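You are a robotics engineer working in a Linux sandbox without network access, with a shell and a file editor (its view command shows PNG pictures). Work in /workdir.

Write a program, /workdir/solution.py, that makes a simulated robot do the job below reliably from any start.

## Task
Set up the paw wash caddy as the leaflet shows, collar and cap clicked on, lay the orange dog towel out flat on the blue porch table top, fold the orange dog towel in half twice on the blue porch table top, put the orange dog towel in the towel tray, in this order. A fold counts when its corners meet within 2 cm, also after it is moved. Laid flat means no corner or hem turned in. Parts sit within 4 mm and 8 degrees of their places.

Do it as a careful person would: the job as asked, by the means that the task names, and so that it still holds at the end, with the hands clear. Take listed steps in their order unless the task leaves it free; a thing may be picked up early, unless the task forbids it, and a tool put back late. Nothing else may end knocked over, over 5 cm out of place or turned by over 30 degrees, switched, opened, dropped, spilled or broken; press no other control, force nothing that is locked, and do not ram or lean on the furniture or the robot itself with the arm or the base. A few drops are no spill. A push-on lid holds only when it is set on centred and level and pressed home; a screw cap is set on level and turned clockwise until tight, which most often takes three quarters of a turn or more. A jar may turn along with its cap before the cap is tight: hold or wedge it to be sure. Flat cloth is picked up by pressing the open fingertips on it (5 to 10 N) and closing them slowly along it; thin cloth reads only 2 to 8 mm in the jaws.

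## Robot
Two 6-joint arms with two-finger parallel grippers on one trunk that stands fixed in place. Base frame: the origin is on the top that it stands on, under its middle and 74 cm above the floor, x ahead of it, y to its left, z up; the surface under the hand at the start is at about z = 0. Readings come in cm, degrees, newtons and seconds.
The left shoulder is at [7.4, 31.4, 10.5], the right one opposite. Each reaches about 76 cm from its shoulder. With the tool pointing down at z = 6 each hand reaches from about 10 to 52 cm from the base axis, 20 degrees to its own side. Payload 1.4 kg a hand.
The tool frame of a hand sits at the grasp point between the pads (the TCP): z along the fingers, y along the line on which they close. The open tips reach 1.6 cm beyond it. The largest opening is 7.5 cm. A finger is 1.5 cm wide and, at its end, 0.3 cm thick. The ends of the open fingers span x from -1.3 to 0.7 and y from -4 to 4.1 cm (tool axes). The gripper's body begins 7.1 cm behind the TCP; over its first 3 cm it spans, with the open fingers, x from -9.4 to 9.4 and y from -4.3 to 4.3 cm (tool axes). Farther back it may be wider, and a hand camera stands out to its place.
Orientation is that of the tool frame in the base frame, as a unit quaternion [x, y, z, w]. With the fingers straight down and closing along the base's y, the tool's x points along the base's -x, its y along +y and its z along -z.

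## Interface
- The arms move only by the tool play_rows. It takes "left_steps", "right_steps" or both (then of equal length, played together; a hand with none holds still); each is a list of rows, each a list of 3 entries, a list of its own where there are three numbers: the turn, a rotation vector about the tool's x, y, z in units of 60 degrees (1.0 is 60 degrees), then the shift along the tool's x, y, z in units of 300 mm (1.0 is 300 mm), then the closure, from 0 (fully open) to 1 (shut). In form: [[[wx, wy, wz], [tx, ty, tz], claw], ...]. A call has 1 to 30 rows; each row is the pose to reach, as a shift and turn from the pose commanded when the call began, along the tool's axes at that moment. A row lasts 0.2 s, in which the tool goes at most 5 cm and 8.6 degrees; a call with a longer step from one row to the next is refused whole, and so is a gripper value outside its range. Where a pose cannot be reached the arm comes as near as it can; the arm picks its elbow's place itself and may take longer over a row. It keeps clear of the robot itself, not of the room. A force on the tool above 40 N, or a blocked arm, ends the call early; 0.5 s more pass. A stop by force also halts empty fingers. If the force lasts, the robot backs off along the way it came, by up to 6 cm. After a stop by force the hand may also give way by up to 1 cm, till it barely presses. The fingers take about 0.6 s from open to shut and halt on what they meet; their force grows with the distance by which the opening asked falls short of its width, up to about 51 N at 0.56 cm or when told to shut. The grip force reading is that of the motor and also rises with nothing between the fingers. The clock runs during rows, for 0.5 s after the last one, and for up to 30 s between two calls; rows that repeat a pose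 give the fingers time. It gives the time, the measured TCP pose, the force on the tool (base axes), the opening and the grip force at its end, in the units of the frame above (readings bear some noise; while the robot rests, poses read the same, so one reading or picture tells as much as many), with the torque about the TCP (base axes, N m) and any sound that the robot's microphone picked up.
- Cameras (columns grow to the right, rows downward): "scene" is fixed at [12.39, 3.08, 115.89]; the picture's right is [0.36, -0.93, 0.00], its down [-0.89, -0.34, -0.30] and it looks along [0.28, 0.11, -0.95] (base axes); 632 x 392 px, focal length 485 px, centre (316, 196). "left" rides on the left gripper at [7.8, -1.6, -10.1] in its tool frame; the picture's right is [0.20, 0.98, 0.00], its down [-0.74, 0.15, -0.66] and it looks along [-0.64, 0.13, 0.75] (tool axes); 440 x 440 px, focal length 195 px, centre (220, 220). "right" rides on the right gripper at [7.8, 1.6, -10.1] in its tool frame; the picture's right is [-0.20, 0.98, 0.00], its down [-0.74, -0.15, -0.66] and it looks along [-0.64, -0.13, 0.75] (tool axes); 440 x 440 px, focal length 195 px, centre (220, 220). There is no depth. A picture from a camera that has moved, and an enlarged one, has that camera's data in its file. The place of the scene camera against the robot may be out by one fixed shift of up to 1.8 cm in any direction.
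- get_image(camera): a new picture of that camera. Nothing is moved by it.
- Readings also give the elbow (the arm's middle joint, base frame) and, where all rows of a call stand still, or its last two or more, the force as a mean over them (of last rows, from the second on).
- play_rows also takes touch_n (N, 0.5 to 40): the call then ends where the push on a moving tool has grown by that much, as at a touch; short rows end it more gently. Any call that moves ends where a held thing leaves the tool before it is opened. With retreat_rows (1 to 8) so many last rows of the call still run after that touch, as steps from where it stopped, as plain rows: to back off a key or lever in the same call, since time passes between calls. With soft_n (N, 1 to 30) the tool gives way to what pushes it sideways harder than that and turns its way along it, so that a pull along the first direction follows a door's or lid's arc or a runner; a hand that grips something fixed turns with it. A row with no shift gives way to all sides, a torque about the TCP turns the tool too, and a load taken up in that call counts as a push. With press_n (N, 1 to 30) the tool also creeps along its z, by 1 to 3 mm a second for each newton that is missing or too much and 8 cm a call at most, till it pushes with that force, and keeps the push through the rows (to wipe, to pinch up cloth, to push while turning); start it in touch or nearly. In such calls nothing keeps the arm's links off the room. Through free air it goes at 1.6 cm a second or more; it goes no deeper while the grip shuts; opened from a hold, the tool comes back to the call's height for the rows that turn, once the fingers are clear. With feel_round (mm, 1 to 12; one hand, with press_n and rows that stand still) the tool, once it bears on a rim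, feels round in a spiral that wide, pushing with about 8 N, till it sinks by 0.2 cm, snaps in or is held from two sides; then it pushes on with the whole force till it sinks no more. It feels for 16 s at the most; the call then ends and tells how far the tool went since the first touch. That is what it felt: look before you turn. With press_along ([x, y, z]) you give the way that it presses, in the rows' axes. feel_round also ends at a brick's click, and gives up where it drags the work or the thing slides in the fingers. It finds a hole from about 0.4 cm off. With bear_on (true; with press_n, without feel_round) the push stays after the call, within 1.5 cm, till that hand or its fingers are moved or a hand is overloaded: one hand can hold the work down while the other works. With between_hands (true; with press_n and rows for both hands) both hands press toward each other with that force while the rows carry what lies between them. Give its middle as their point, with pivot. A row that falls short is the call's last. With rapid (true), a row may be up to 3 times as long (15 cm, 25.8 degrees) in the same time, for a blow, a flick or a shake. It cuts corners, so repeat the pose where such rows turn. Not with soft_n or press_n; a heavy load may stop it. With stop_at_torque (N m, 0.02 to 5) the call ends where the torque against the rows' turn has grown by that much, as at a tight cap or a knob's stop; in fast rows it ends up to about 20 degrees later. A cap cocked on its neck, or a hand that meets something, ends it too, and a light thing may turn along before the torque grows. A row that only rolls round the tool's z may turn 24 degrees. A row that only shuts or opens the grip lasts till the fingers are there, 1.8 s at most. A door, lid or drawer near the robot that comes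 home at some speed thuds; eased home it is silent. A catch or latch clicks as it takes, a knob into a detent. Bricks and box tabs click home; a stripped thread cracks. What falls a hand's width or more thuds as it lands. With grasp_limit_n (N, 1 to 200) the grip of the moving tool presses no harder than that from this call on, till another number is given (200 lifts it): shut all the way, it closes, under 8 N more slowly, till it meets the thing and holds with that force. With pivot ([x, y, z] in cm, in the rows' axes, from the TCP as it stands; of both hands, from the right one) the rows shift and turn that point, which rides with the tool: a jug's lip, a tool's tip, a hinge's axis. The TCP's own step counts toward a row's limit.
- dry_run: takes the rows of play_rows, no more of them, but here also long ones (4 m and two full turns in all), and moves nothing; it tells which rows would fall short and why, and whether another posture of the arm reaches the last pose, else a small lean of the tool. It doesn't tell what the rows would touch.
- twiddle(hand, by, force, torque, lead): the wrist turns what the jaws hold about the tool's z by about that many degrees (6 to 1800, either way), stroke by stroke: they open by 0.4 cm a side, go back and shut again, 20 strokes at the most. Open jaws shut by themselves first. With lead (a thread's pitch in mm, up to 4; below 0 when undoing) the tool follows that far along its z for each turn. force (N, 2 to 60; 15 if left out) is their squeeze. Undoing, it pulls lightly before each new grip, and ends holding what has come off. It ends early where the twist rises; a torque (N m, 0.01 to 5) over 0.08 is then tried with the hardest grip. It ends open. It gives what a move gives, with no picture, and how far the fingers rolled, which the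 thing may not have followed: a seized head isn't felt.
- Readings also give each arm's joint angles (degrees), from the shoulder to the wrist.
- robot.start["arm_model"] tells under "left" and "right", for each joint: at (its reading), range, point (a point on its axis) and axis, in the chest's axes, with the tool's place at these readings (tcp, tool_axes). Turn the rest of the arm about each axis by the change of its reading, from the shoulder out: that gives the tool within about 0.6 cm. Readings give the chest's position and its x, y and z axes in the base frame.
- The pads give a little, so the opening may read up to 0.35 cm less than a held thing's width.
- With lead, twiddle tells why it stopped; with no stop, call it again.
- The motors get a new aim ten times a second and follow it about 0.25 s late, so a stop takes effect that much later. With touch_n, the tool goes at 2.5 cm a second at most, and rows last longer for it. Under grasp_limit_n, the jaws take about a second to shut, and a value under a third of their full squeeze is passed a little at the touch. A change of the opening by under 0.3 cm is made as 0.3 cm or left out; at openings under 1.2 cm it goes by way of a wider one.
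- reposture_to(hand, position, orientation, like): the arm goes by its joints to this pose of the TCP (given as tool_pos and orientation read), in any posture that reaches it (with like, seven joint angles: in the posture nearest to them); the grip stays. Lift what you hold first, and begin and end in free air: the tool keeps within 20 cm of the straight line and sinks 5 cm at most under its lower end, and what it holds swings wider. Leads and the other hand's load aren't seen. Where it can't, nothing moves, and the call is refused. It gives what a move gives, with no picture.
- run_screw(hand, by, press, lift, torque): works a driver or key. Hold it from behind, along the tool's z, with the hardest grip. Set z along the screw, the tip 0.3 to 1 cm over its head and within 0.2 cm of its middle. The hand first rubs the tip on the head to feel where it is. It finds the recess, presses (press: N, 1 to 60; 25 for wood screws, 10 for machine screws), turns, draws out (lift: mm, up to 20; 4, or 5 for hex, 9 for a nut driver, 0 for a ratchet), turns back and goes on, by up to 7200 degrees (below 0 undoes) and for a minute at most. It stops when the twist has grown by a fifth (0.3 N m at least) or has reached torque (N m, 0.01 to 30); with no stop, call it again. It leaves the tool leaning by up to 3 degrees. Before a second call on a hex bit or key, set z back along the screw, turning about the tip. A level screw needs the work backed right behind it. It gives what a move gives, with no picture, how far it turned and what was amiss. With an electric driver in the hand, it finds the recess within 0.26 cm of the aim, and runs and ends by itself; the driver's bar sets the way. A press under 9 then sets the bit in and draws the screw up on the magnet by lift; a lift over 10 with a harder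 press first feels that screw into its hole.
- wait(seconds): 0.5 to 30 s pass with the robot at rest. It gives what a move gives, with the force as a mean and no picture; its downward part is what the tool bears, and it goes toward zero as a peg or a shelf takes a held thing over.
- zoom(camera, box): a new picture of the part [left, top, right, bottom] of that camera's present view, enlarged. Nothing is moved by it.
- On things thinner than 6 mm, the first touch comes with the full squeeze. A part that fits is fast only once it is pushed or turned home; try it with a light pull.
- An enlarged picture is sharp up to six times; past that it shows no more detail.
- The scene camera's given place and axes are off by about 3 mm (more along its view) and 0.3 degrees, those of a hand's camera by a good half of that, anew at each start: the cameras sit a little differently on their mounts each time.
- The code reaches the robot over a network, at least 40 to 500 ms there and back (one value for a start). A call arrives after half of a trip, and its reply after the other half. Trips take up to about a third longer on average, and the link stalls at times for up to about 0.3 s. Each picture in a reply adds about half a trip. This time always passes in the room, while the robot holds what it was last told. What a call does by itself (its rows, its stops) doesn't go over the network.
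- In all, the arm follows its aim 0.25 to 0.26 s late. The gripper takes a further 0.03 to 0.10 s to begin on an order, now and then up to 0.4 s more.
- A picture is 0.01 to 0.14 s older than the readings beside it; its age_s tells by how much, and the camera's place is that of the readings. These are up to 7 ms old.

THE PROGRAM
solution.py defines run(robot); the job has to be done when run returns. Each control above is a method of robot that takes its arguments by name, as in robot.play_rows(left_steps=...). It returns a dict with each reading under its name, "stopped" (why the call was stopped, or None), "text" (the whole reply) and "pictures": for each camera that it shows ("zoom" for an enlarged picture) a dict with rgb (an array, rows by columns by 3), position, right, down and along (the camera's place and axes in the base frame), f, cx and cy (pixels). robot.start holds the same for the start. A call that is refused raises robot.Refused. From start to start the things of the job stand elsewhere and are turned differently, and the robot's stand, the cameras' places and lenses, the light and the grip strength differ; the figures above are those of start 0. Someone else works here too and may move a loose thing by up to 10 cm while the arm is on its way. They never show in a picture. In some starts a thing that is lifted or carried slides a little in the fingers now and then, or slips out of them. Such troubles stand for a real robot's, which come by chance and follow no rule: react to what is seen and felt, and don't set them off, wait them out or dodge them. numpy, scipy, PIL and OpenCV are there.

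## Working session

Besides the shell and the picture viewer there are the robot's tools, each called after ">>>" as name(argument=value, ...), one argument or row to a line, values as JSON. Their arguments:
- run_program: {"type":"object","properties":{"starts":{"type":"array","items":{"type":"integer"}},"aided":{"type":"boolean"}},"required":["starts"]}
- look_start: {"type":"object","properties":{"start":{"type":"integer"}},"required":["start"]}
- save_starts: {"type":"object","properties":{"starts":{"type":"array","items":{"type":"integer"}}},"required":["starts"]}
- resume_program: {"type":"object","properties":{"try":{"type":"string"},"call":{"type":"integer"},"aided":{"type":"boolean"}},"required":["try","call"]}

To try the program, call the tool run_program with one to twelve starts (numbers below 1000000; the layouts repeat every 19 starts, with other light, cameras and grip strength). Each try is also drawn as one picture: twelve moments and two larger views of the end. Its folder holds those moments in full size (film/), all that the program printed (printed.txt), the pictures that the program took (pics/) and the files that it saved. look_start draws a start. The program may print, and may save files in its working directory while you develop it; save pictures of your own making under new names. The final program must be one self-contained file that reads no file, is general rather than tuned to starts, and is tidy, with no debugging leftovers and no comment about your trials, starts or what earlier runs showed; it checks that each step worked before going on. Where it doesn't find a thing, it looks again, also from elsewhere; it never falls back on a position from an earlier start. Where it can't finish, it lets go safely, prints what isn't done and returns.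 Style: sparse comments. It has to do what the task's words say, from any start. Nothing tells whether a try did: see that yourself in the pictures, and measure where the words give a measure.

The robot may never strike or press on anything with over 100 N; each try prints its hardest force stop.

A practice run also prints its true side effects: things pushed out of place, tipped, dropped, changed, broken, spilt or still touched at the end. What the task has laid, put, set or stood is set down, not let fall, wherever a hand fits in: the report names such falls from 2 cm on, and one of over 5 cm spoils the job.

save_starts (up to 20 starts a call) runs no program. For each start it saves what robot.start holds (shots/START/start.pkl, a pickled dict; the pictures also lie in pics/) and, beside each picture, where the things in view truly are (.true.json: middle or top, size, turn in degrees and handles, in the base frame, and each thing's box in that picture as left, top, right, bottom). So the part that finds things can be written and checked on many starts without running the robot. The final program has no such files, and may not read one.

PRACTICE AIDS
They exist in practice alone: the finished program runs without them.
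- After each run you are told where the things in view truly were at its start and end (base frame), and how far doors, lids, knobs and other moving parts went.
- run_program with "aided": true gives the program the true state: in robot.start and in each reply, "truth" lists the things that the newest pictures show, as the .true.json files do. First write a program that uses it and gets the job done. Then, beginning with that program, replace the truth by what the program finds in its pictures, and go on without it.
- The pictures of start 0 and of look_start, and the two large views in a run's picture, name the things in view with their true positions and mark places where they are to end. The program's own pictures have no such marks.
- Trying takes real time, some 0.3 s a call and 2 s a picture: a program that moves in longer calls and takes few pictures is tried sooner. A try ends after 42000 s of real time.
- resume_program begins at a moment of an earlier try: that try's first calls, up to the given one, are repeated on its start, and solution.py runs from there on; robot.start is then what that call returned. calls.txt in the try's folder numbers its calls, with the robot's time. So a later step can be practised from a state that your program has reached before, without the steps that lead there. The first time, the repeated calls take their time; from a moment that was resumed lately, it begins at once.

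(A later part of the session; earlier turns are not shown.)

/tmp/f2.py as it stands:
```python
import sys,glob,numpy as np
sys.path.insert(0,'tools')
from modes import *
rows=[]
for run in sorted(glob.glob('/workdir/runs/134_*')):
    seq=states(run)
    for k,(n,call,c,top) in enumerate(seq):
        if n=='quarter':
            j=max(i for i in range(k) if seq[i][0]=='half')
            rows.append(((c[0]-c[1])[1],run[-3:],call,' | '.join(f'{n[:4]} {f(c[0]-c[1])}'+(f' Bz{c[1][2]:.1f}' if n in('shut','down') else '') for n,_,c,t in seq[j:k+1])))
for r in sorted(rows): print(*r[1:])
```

View /workdir/v/a.png

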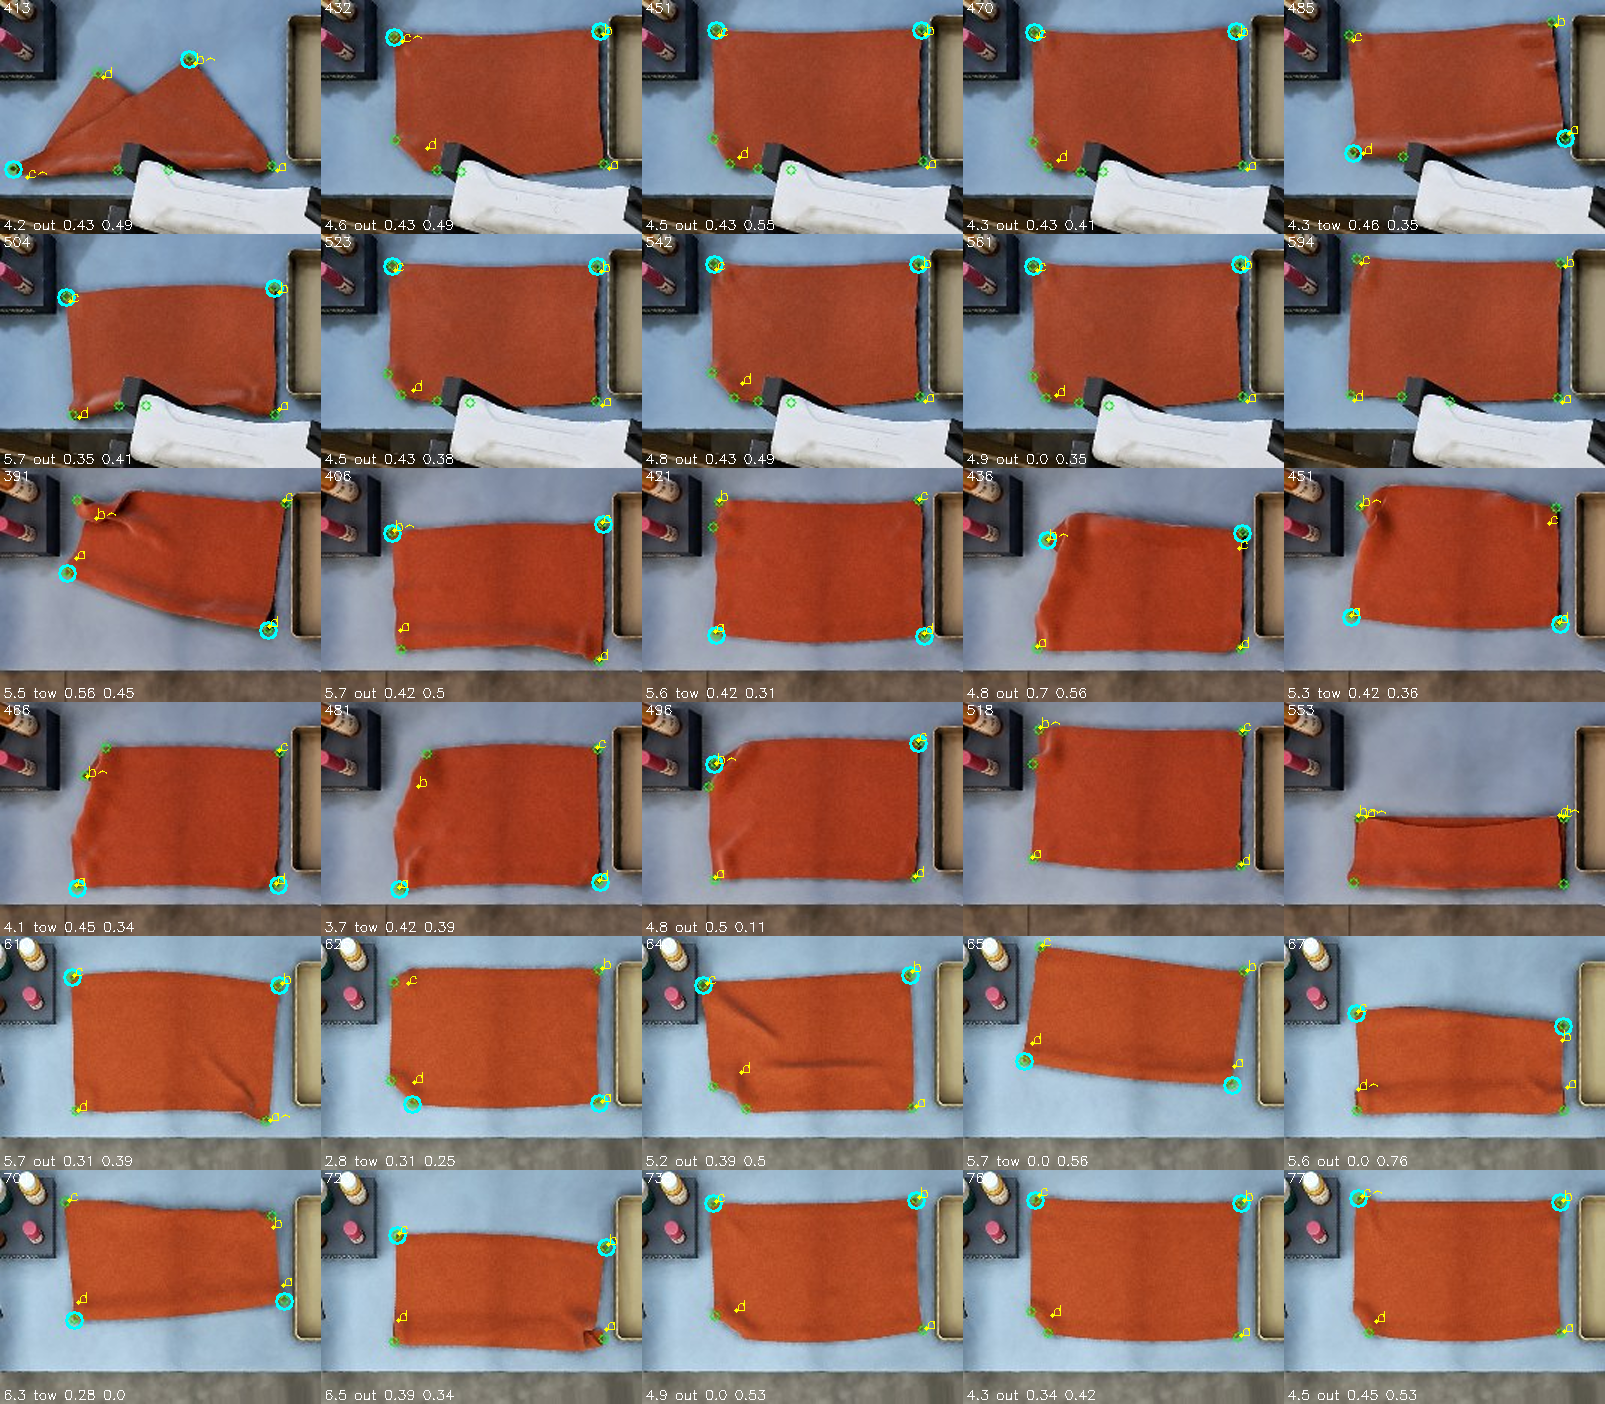

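```bash
cd /workdir
cat src/b_arm.py
```

```text
JOINTS = [0, 1, 3, 4, 5, 6]
DRAG = vec(0.18, 1.0, 0.7, 0.7, 0.5, 0.45)
STIFFNESS = np.radians([80, 80, 80, 10, 10, 10])
RUN_UP = vec(0.5, 0.9, 0.9, 1.0, 0.9, 1.0)
OPEN = 7.5
DEG6 = vec(1, 1, 1, *np.radians([1, 1, 1]))


class Arm:
    """Kinematics and state of one arm. `errors` holds base shift, joint offsets and camera shift."""

    def __init__(self, side, start):
        self.side = side
        self.out = 1 if side == 'left' else -1
        m = start['arm_model'][side]
        chest = np.array(start['chest position'], float)
        self.zero = np.array(m['at'], float)[JOINTS]
        self.range = np.array(m['range'], float)[JOINTS]
        self.points = np.array(m['point'], float)[JOINTS] + chest
        self.axes = unit(np.array(m['axis'], float)[JOINTS])
        self.tool = frame(m['tcp'] + chest, Rotation.from_matrix(np.array(m['tool_axes']).T).as_matrix())
        self.base = self.points[0] * [1, 1, 0]
        self.errors = np.zeros(18)
        self.claw = 0.0
        self.lag = np.array([-DRAG, DRAG])
        self.update(start)
        self.aim = self.q.copy()
        self.synced = False
        self.mount = inv(self.read) @ View.of(start['pictures'][side]).T

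    def update(self, reply):
        s = self.side
        self.read = frame(reply[s + '_tool_pos'], Rotation.from_quat(reply[s + '_orientation']).as_matrix())
        rounded = np.array(reply[s + '_joint angles'], float)[JOINTS]
        exact = self.solve(self.read, rounded)
        self.q = rounded if exact is None else (rounded + exact) / 2
        self.force = np.array(reply[s + '_contact_force'], float)
        self.opening = reply[s + '_opening']

    def chain(self, q):
        R, t, points, axes = np.eye(3), np.zeros(3), [], []
        for point, axis, a in zip(self.points, self.axes, np.radians(q - self.zero)):
            points.append(R @ point + t)
            axes.append(R @ axis)
            Q = turn(axis * a)
            R, t = R @ Q, R @ (point - Q @ point) + t
        return frame(t, R) @ self.tool, np.array(points), np.array(axes)

    def solve(self, T, q):
        q = np.array(q, float)
        for _ in range(20):
            now, points, axes = self.chain(q)
            e = np.r_[T[:3, 3] - now[:3, 3], 20 * turn_of(T[:3, :3] @ now[:3, :3].T)]
            if np.abs(e).max() < 2e-3:
                return q
            J = np.vstack([np.cross(axes, now[:3, 3] - points).T, 20 * axes.T])
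            step = np.linalg.solve(J.T @ J + 0.05 * np.eye(6), J.T @ e)
            q += np.degrees(step * min(1, 0.5 / np.abs(step).max()))
        return None

    def stand(self, errors):
        return frame(self.base, np.eye(3)) @ twist(errors[:6] * DEG6) @ frame(-self.base, np.eye(3))

    def pose(self, q=None, errors=None):
        """Where the tool truly is at these readings."""
        errors = self.errors if errors is None else errors
        return self.stand(errors) @ self.chain((self.q if q is None else q) + errors[6:12])[0]

    def lens(self, errors=None):
        return self.mount @ twist((self.errors if errors is None else errors)[12:] * DEG6)

    def camera(self, q=None, errors=None):
        return self.pose(q, errors) @ self.lens(errors)

    def ik(self, T, near=None, margin=3.5):
        """Readings at which the tool truly has this pose, or None."""
        if near is None:
            bearing = heading(T[:3, 3] - self.base)
            near = vec(self.axes[0, 2] * bearing, 30, 85, 45, 90, 0)
            for roll in (0, 70, -70):
                q = self.ik(T, near + [0, 0, 0, 0, 0, roll], margin)
                if q is not None:
                    return q
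            return None
        q = self.solve(inv(self.stand(self.errors)) @ T, near + self.errors[6:12])
        if q is None:
            return None
        q -= self.errors[6:12]
        return q if (q > self.range[:, 0] + margin).all() and (q < self.range[:, 1] - margin).all() else None

    def trail(self, way):
        """How far each joint stays behind its aim when it moves this way (1 or -1)."""
        return np.where(way > 0, self.lag[1], self.lag[0])

    def learn(self, way):
        """Takes the present lag as that of the joints that have just come this way (0: unknown)."""
        lag = np.clip(self.aim - self.q, -2.5 * DRAG - 0.3, 2.5 * DRAG + 0.3)
        change = np.where(way == 0, 0, lag - self.trail(way))
        self.lag = self.lag + change * np.where([way < 0, way > 0], 1.0, 0.5)
        middle = self.lag.mean(0)
        half = np.clip((self.lag[1] - self.lag[0]) / 2, 0.6 * DRAG, 1.6 * DRAG)
        middle = np.where(way == 0, middle, lag - way * half)
        self.lag = np.array([middle - half, middle + half])

    def jacobian(self, q, point):
        """Shift (cm) and turn (degrees) of a point of the room that rides with the tool, per degree."""
        _, points, axes = self.chain(q + self.errors[6:12])
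        stand = self.stand(self.errors)
        axes = axes @ stand[:3, :3].T
        return np.vstack([np.radians(1) * np.cross(axes, point - apply(stand, points)).T, axes.T])

    def strain(self, q, point, force):
        """How far the aim has to lie beyond q for the tool to exert this force at that point."""
        return self.jacobian(q, point)[:3].T @ force / np.radians(100) / STIFFNESS

    def bearing(self, p):
        return heading(p - self.base)

    def links(self, q=None):
        """Balls (centres, radii) that wrap the arm up to the wrist."""
        P = apply(self.stand(self.errors), self.chain((self.q if q is None else q) + self.errors[6:12])[1])
        P[0, 2] = 0
        balls = [(a + t * (b - a), r) for a, b, r in zip(P[:-1], P[1:], (5, 5, 6, 4.5, 4.5))
                 for t in np.linspace(0, 1, int(np.linalg.norm(b - a) / 3) + 2)]
        return np.array([c for c, _ in balls]), np.array([r for _, r in balls], float)


def hand_shape(opening):
    """Balls (centres in tool axes, radii) that wrap the fingers and the gripper's body."""
    balls = []
    for z in np.arange(1.2, -6.1, -0.8):
        thick = np.interp(-z, [-1.6, 5.5], [0.2, 1.15])
        heel = np.interp(-z, [-1.6, 2.5, 4, 5.2], [-1.1, -5, -6.5, -9.4])
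        for x in np.linspace(0.5 - thick, heel + thick, int((0.5 - heel) / 1.2) + 2):
            balls += [(x, s * (opening / 2 + thick), z, thick + 0.15) for s in (1, -1)]
    balls += [(x, y, -7.4, 1.4) for x in np.linspace(-8.2, -0.6, 5) for y in np.linspace(-4, 4, 5)]
    balls += [(-4.4, 0, z, 3.3) for z in (-10, -13, -16)]
    balls = np.array(balls)
    return balls[:, :3], balls[:, 3]


def hand_balls(arm, opening):
    centres, radii = hand_shape(opening)
    eye = arm.mount[:3, 3] - 1.1 * arm.mount[:3, 2]
    rod = [eye + t * (vec(-2, 0, -12) - eye) for t in (0, 0.25, 0.45, 0.65, 0.85)]
    return np.vstack([centres, rod]), np.r_[radii, 1.9, 1, 1, 1, 1]


class Body:
    """Both arms, moved through rows that are worked out in joint angles."""

    def __init__(self, robot):
        self.robot = robot
        self.left, self.right = Arm('left', robot.start), Arm('right', robot.start)
        self.arms = (self.left, self.right)
        self.heard = ''

    def call(self, name, **args):
        try:
            reply = getattr(self.robot, name)(**args)
        except self.robot.Refused as why:
            raise Failed(f'{name} was refused: {why}')
        for arm in self.arms:
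            if arm.side + '_tool_pos' in reply:
                arm.update(reply)
        self.heard += str(reply.get('heard', ''))
        dbg_call(self, name, args, reply)  #DBG
        return reply

    def sync(self, arm):
        """After a stop the commanded pose is unknown: command one outright."""
        aim = np.clip(arm.aim, arm.range[:, 0] + 2, arm.range[:, 1] - 2)
        T = arm.chain(aim)[0]
        try:
            self.call('reposture_to', hand=arm.side, position=T[:3, 3].tolist(),
                      orientation=Rotation.from_matrix(T[:3, :3]).as_quat().tolist(),
                      like=np.insert(arm.q, 2, 0).tolist())
        except Failed as why:
            dbg('no sync', why)  #DBG
            return
        arm.aim, arm.synced = aim, True

    def play(self, paths, claws=None, **options):
        """paths: {arm: joint angles, one set a row}. Returns the last reply; ends at a stop."""
        n = max(len(p) for p in paths.values())
        claws = {arm: np.atleast_1d((claws or {}).get(arm, arm.claw)) for arm in paths}
        for first in range(0, n, 30):
            args = dict(options)
            for arm, path in paths.items():
                part, shut = ([rows[min(k, len(rows) - 1)] for k in range(first, min(n, first + 30))]
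                              for rows in (path, claws[arm]))
                back = inv(arm.chain(arm.aim)[0])
                steps = [back @ arm.chain(q)[0] for q in part]
                args[arm.side + '_steps'] = [[(np.degrees(turn_of(D[:3, :3])) / 60).tolist(),
                                              (D[:3, 3] / 30).tolist(), float(c)] for D, c in zip(steps, shut)]
                arm.aim, arm.claw = np.array(part[-1]), shut[-1]
            reply = self.call('play_rows', **args)
            short = any('out of reach' in key for key in reply)
            if reply['stopped'] or short or 'press_n' in options:
                for arm in paths:
                    arm.aim, arm.synced = arm.q.copy(), False
                reply['stopped'] = reply['stopped'] or (short and 'out of reach') or None
                break
        return reply

    @staticmethod
    def split(arm, stops, speed):
        """Rows through these joint angles, at most `speed` cm each."""
        rows, last = [], arm.aim
        for q in stops:
            far, angle = gap(arm.chain(last)[0], arm.chain(q)[0])
            swing = np.abs(q - last).max()
            n = int(max(far / speed, angle / min(6.0, 3 * speed), swing / min(5.0, 3 * speed))) + 1
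            rows += [last + (q - last) * k / n for k in range(1, n + 1)]
            last = q
        return rows

    @staticmethod
    def line(arm, poses, step=2.0, begin=None):
        """Joint angles along straight lines through true poses."""
        q = arm.q if begin is None else begin
        last, out = arm.pose(q), []
        for T in poses:
            far, angle = gap(last, T)
            n = int(max(far / step, angle / 6)) + 1
            for k in range(1, n + 1):
                q = arm.ik(blend(last, T, k / n), q, margin=2.5 if k == n else 0.5)
                if q is None:
                    raise Failed(f'the {arm.side} hand cannot reach {np.round(T[:3, 3])}')
                out.append(q)
            last = T
        return out

    @staticmethod
    def lead(arm, path):
        """Adds to a path what each joint needs to overcome its friction."""
        out, last, ahead = [], arm.q, np.clip(arm.aim - arm.q, *arm.lag)
        for q in path:
            ahead = np.clip(ahead + 12 * DRAG * (q - last), *arm.lag)
            out.append(np.clip(q + ahead, arm.range[:, 0] + 1.2, arm.range[:, 1] - 1.2))
            last = q
        return out

    def follow(self, arm, path, speed=3.0, claw=None, **options):
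        rows = self.split(arm, self.lead(arm, path), speed)
        return self.play({arm: rows}, None if claw is None else {arm: claw}, **options)

    def move(self, arm, *poses, speed=3.0, claw=None, **options):
        return self.follow(arm, self.line(arm, poses, 0.8 * speed), speed, claw, **options)

    def arrive(self, arm, T, away):
        """Backs off toward `away` and comes to T in one run of every joint, so that their lag repeats."""
        back, goal = self.line(arm, [shifted(T, away), T], 99)[-2:]
        way = np.where(goal >= back, 1, -1)
        back = goal - way * np.maximum(np.abs(goal - back), RUN_UP)
        aims = [back + arm.trail(np.where(way * (back - arm.q) < 0, -way, way)), back + arm.trail(way), goal + arm.trail(way)]
        rows = self.split(arm, aims[:1], 1.5) + aims[:1] + [aims[1] + t * (aims[2] - aims[1]) for t in (0.25, 0.5, 0.75, 1, 1, 1)]
        reply = self.play({arm: rows})
        if not reply['stopped']:
            arm.learn(way)
        return reply

    def grip(self, arm, width, rows=3, **options):
        return self.play({arm: [arm.aim] * rows}, {arm: float(np.clip(1 - width / OPEN, 0, 1))}, **options)
```

```bash
cd /workdir && ls && wc -l src/*.py
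```

```text
lab
pics
queue.txt
runs
shots
solution.py
src
start0
tools
v
   142 src/a_geom.py
   264 src/b_arm.py
    59 src/c_edges.py
   167 src/d_caddy.py
   166 src/dbg.py
   132 src/e_parts.py
   163 src/f_find.py
   153 src/g_towel.py
   287 src/m_job.py
   516 src/n_fit.py
   220 src/p_cloth.py
   177 src/q_spread.py
   262 src/r_fold.py
    29 src/s_run.py
  2737 total
```

```bash
cd /workdir && cat src/r_fold.py
```

```text
# How far from the hem and from the side the cloth is pinned, the slant to the hem, the opening, the hand's tilt,
# the push, and the least that the cloth reads in the jaws.
Scoop = collections.namedtuple('Scoop', 'depth inset slant span tilt force least')
SCOOPS = {1: Scoop(2.85, 3.4, 0, 4.1, 8, 12, 0.2), 2: Scoop(3.3, 4.6, 0, 4.5, 8, 6, 0.33), 4: Scoop(5.7, 0, 33, 6.85, 13, 10, 0.66)}
# The free fingertip's way, as distance beyond the hem and added tilt: it rises as it meets the hem, which then climbs it.
STROKES = {1: [(0.75, 1), (0.3, 1), (-0.05, -6), (-0.05, -14), (-0.4, -22), (-0.75, -24), (-1.1, -22), (-9, -16), (-9, -8)],
           2: [(0.7, 2), (0.15, 4), (-0.4, 6), (-0.9, 8), (-1.4, 10), (-1.95, 12), (-2.5, 14), (-9, 16), (-9, 16)],
           4: [(0.7, 2), (0.15, 3), (-0.25, -4), (-0.6, -11), (-1.0, -16), (-1.5, -16), (-2.1, -10), (-2.7, -3), (-3.5, 1), (-9, 2), (-9, 4)]}
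# The second fold shifts the layers against each other; the first one allows for half of that.
SHIFT, SKEW = (1.0, 0.6), (0.15, 1.0)
HAUL, DOWN = (6, 11.5), [(11.5, 11.8), (7, 8.8), (4, 5.8), (2, 3.8), (0, 1.1)]
BACK, END_Y, TRAY_TILT, TRAIL = 30, 2, 17, 28
TAUT, STUB = 0.2, 1.5
OVER = (0.5, 0.9)
# The second fold's way, as distance from the far end and height: up over the strip, then down.
RISE, FALL = [(33, 7.9), (26, 14.4), (18, 17.4), (12, 14.9)], [(7, 11.2), (3, 7.2), (1, 4.4)]
INTO_TRAY = [(18, 22), (16, 19), (10.5, 15.5), (5, 10), (1.5, 5.5), (0, 2.6)]
# By the number of layers: how far a hem may lie within the outline, and how far beyond the corner aimed at.
LEDGE, BEYOND = {2: 3.5, 4: 7.0}, {2: 3.0, 4: 3.5}
TRAY_AREA = grid((20, 56), (-48, -24), 6, 2.0)


class Folder(Spreader):
    """Folds the flat towel, near hem onto far hem and left end onto right end, and puts it away."""

    def sight_corner(self, arm, guess, a, b, layers, slack=2.5):
        """The corner whose hems run along about a and b, as a camera has it, or None."""
        size = vec(-8 - slack, 8 + slack)
        sheet = Sheet(guess[0] + size, guess[1] + size)
        sheet.red = ((sheet.X - guess) @ a > 0) & ((sheet.X - guess) @ b > 0)
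        e = self.cloth_view(arm, guess + 2 * (a + b), 4 + slack)
        rim = sheet.add(e, layers).rim[sheet.sure]
        rim = rim[np.linalg.norm(rim - guess, axis=1) < slack]
        seen = sheet.corner(rim[np.argmin(rim @ (a + b))], a, b) if len(rim) else None
        dbg('corner', arm and arm.side, guess[:2], None if seen is None else (seen - guess)[:2], 'tip', arm and self.tip(arm))  #DBG
        dbg_corner(e.view, sheet, seen, 0.3 * layers, arm)  #DBG
        return seen

    def refine(self, arm, guess, *how):
        seen = self.sight_corner(arm, guess, *how)
        return guess if seen is None else seen

    def take_hem(self, corners, inward, along, layers):
        """Scoops up a hem beside its corners. Gives how the hands are turned, and each hold as its distances from the hems."""
        depth, inset, slant, span, tilt, force, least = SCOOPS[layers]
        ways = {arm: inward * np.cos(np.radians(slant)) + along[arm] * np.sin(np.radians(slant)) for arm in corners}
        turns = {}
        for arm, c in corners.items():
            options = self.stances(arm, c + inset * along[arm] + (depth - span / 2) * ways[arm], -ways[arm], tilt, 0 if slant else 20)
            if not options:
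                raise Failed(f'the {arm.side} hand cannot reach the hem')
            turns[arm] = options[0][1]

        def grasps():
            return {arm: (c + depth * ways[arm] + inset * along[arm], turns[arm], -ways[arm]) for arm, c in corners.items()}

        self.hover(grasps(), span)
        self.poise(grasps(), span, 2.5 if layers == 1 else 7)
        for arm, c in corners.items():
            for camera in (arm, None):
                corners[arm] = self.sight_corner(camera, c, inward, along[arm], layers)
                if corners[arm] is not None:
                    break
            else:
                raise Failed('the corner of the towel is not where it was')
        self.poise(grasps(), span, 1.5 + layers * LAYER)
        pressed = {arm: p - corners[arm] for arm, p in self.pin(grasps(), span, force, 0.3 * layers).items()}
        dbg('holds', *[np.array([inward, along[arm]]) @ p for arm, p in pressed.items()])  #DBG
        strokes = {arm: np.array([(span, 0)] + [(np.clip(p @ ways[arm] + d, 0, span), more) for d, more in STROKES[layers]])
                   for arm, p in pressed.items()}
        self.sweep(grasps(), strokes, 0.3 * layers)
        if min(arm.opening for arm in corners) < least:
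            self.let_go({arm: -way for arm, way in ways.items()}, span)
            raise Failed('the fingers missed the hem')
        self.snap('shut', corners)  #DBG
        dbg_state(self, 'shut', False)  #DBG
        return turns, {arm: (p @ inward, p @ along[arm]) for arm, p in pressed.items()}

    def drop_hem(self, arms, way, layers):
        """Lets a held hem fall that way; the fingers leave the cloth before the hand moves aside."""
        span, turns = min(OPEN, SCOOPS[layers].span + 0.6), {arm: arm.pose()[:3, :3] for arm in arms}
        self.snap('down', arms)  #DBG
        dbg_state(self, 'down', False)  #DBG
        self.play({arm: [arm.aim] * 2 for arm in arms}, {arm: 1 - (0.8 + 0.4 * layers) / OPEN for arm in arms})
        dbg('release tilt', *[np.degrees(np.arcsin(-R[:, 2] @ way)) for R in turns.values()])  #DBG
        if min(-R[:, 2] @ way for R in turns.values()) > 0.55:
            self.lead_through({arm: [self.tip(arm) + d * way + z * UP for d, z in ((1.5, 0.3), (span, 1.0))] for arm in arms}, turns, 1.0)
        else:
            self.glide({arm: [self.leaning(arm, self.tip(arm) + d * way + z * UP, turns[arm]) for d, z in ((0.3, 0.7), (span / 2, 1.5))]
                        for arm in arms}, 0.8, span * vec(0.5, 0.7, 0.85, 1))
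        self.lead_through({arm: [self.tip(arm) + z * UP for z in (3, 8)] for arm in arms}, turns, 2.0)

    def place_tips(self, goals, turns, speed=1.0):
        """Brings the tips to these points and makes up for what they fall short."""
        aims = dict(goals)
        for attempt in range(2):
            self.lead_through({arm: [p] for arm, p in aims.items()}, turns, speed)
            off = {arm: goals[arm] - self.tip(arm) for arm in goals}
            dbg('placed', *off.values())  #DBG
            if max(np.linalg.norm(d[:2]) for d in off.values()) < 0.3:
                break
            aims = {arm: aims[arm] + 0.6 * np.clip(off[arm], -1, 1) for arm in goals}

    @staticmethod
    def axes(C):
        """The ways from the near side to the far one, and from the right end to the left one."""
        v = unit(C[0] + C[1] - C[2] - C[3])
        return np.cross(v, UP), v

    def fold_across(self, C):
        """Lifts the near hem till the far one has slid within easy reach, and lays it on that. Gives the corners aimed at."""
        left, right = self.arms
        u, v = self.axes(C)
        along = {arm: -arm.out * v for arm in self.arms}
        turns, holds = self.take_hem({left: C[0], right: C[3]}, u, along, 1)
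        half = (np.linalg.norm(C[0] - C[3]) - holds[left][1] - holds[right][1]) / 2 + TAUT
        middle = (self.tip(left) + self.tip(right)) / 2 * [1, 1, 0]
        anchor = self.home - HAUL[0] * ALONG
        self.lead_through({arm: [c + arm.out * half * v for c in (middle + 3 * UP, anchor + HAUL[1] * UP)] for arm in self.arms}, turns, 2.0)
        far = {arm: anchor + 19 * u + arm.out * LONG / 2 * v for arm in self.arms}

        def look(slack):
            for arm in self.arms:
                far[arm] = self.refine(arm, far[arm], -u, along[arm], 1, slack)

        def route(steps):
            return {arm: [far[arm] + (SKEW[arm is right] - STUB - d) * u + holds[arm][1] * along[arm]
                          + (h + SKEW[arm is right] * d / 24) * UP - SHIFT[arm is right] * (1 - d / 24) * v for d, h in steps]
                    for arm in self.arms}

        look(6.0)
        self.lead_through(route(DOWN[:2]), turns, 1.5)
        look(2.5)
        turns = {arm: about(v, SCOOPS[1].tilt + 10) @ turns[arm] for arm in self.arms}
        self.lead_through(route(DOWN[2:-1]), turns, 1.5)
        look(1.5)
        self.snap('mid', self.arms)  #DBG
        self.place_tips({arm: p[0] for arm, p in route(DOWN[-1:]).items()}, turns)
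        self.drop_hem(self.arms, u, 1)
        return far[left], far[right]

    def fold_along(self, C):
        """Draws the strip to the left till the left hand reaches its right end, and lays the left end on that.
        Gives the corner aimed at."""
        arm = self.left
        u, v = self.axes(C)
        turns, holds = self.take_hem({arm: C[1]}, -v, {arm: -u}, 2)
        a, b = holds[arm]
        start, slide = self.tip(arm) * [1, 1, 0], max(2.5, END_Y - C[2, 1])
        inward = min(0.0, self.outline('caddy')[:, 0].min() - 4.5 - C[1, 0]) * ALONG
        self.lead_through({arm: [start + 2 * v + 2 * UP, start + slide * v + inward + 3 * UP]}, turns, 2.0)
        guess = C[2] + slide * v
        end = self.sight_corner(None, guess, v, -u, 2, 6) if self.in_plain_view(guess + grid((-6, 2), (-2, 6), 2)) else None
        if end is None:
            self.look_down_on(self.right, guess)
            end = self.sight_corner(self.right, guess, v, -u, 2, 6)
            self.park([self.right], TOWEL_AREA)
        if end is None:
            raise Failed('the end of the towel is not where it was')
        dbg_state(self, 'drag', False)  #DBG
        line = (self.tip(arm) - end + b * u) * [1, 1, 0]
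        dbg('a', a, 'a_eff', LONG - np.linalg.norm(line), 'b', b, arm.opening)  #DBG
        turns = {arm: about(UP, heading(line) - heading(v)) @ turns[arm]}
        u, v = np.cross(unit(line), UP), unit(line)

        def route(steps):
            return {arm: [end + (a + d - OVER[1]) * v - (b + OVER[0]) * u + h * UP for d, h in steps]}

        self.lead_through(route(RISE), turns, 2.0)
        end = self.refine(arm, end, v, -u, 2)
        turns = {arm: about(u, SCOOPS[2].tilt + BACK) @ turns[arm]}
        self.lead_through(route(RISE[-1:] + FALL[:2]), turns, 1.5)
        end = self.refine(arm, end, v, -u, 2, 1.5)
        self.lead_through(route(FALL[2:]), turns, 1.5)
        self.place_tips({arm: route([(0, 1.9)])[arm][0]}, turns)
        self.drop_hem([arm], -v, 2)
        return [end]

    def stow(self, C):
        """Takes the folded towel by its four corners, turns it a quarter and lays it down into the tray."""
        arm = self.right
        if self.moved('tray'):
            self.fence_tray()
        u, v = self.axes(C)
        turns, holds = self.take_hem({arm: C[2]}, v, {arm: -u}, 4)
        (a, b), p, R = holds[arm], self.tip(arm) * [1, 1, 0], turns[arm]
        tray = self.place('tray')
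        swing = wrap(heading(tray[:3, 0] * np.sign(tray[0, 0])) - heading(v))
        S, trail, way = about(UP, swing), about(UP, TRAIL) @ v, about(UP, SCOOPS[4].slant) @ v
        goal = tray[:3, 3] * [1, 1, 0] + S @ ((a - LONG / 4) * v + (SHORT / 4 - b) * u)
        here, there = p + 8 * trail + 25 * UP, goal + INTO_TRAY[0][0] * S @ trail + 25 * UP
        self.lead_through({arm: [p + 5 * UP, p + 2 * trail + 13 * UP, here]}, turns, 1.5)
        dbg_state(self, 'hang', False); dbg('opening', arm.opening)  #DBG
        self.carry({arm: [self.leaning(arm, here + t * (there - here), about(UP, t * swing) @ R) for t in (0.25, 0.5, 0.75, 1)]}, 2.0)
        self.lead_through({arm: [goal + d * S @ trail + h * UP for d, h in INTO_TRAY]},
                          {arm: S @ about(square_to(way), TRAY_TILT) @ R}, 1.2)
        dbg('opening', arm.opening)  #DBG
        self.drop_hem([arm], -S @ way, 4)

    def is_stowed(self):
        sheet = self.see_towel(4, TRAY_AREA)
        inside = np.abs(apply(inv(self.place('tray')), sheet.rim)[:, :2]) < Tray.half
        dbg('stowed?', inside.all(1).mean(), sheet.area, sheet.box()[:, :2].round(1).tolist())  #DBG
        return inside.all(1).mean() > 0.9 and sheet.area < 1.3 * LONG * SHORT / 4

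    def is_true(self, sheet, aims, layers, leeway):
        """Tells if a fold came out true: no hem lies far within the outline, and none far beyond the corners aimed at."""
        if not sheet.is_folded(LONG * 2 / layers, SHORT / 2):
            return False
        beyond = max(np.linalg.norm(sheet.corners() - p, axis=1).min() for p in aims)
        dbg('true?', layers, *[min(sheet.corners() - p, key=np.linalg.norm)[:2] for p in aims], 'beyond', round(beyond, 2), 'ledge', round(sheet.ledge(), 2))  #DBG
        return beyond < BEYOND[layers] + leeway and sheet.ledge() < LEDGE[layers] + leeway

    def step(self, move, sheet, layers):
        """Makes a move on the folded towel, again if that was missed and the towel still lies as it did."""
        ledge = sheet.ledge()
        for attempt in range(4):
            try:
                return move(sheet.corners())
            except Failed as why:
                print('Folding the towel goes on after this:', why)
                dbg('FAILED', why)  #DBG
            sheet = self.see_towel(layers)
            dbg_state(self, 'again')  #DBG
            if not sheet.is_folded(LONG * 2 / layers, SHORT / 2) or sheet.ledge() > max(ledge + 0.3, LEDGE[layers]):
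                break
        raise Failed('the fold has come undone')

    def fold_and_stow(self, sheet, leeway):
        aims = self.fold_across(sheet.corners())
        sheet = self.see_towel(2)
        dbg_state(self, 'half'); dbg_keep(self, 'half')  #DBG
        if not self.is_true(sheet, aims, 2, leeway):
            raise Failed('the corners of the first fold do not meet')
        self.done.append(STEPS[2])
        aims = self.step(self.fold_along, sheet, 2)
        sheet = self.see_towel(4)
        dbg_state(self, 'quarter'); dbg_keep(self, 'quarter'); dbg_stack(self, 'quarter')  #DBG
        if not self.is_true(sheet, aims, 4, leeway):
            raise Failed('the corners of the second fold do not meet')
        self.done.append(STEPS[3])
        self.step(self.stow, sheet, 4)
        stowed = self.is_stowed()
        dbg_state(self, 'tray'); dbg_stack(self, 'tray')  #DBG
        if not stowed:
            raise Failed('the towel does not lie folded in the tray')
        self.done.append(STEPS[4])

    def put_towel_away(self):
        """Takes the towel through its steps; where one has not worked, it is laid flat again."""
        self.choose_place()
        for attempt in range(10):
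            del self.done[1:]
            sheet = self.spread()
            self.done.append(STEPS[1])
            dbg_state(self, 'flat'); dbg_keep(self, 'flat')  #DBG
            try:
                return self.fold_and_stow(sheet, 0.15 * max(0, attempt - 3))
            except Failed as why:
                print('Folding the towel begins again after this:', why)
                dbg('FAILED', why)  #DBG
        raise Failed('the towel did not stay folded')
```

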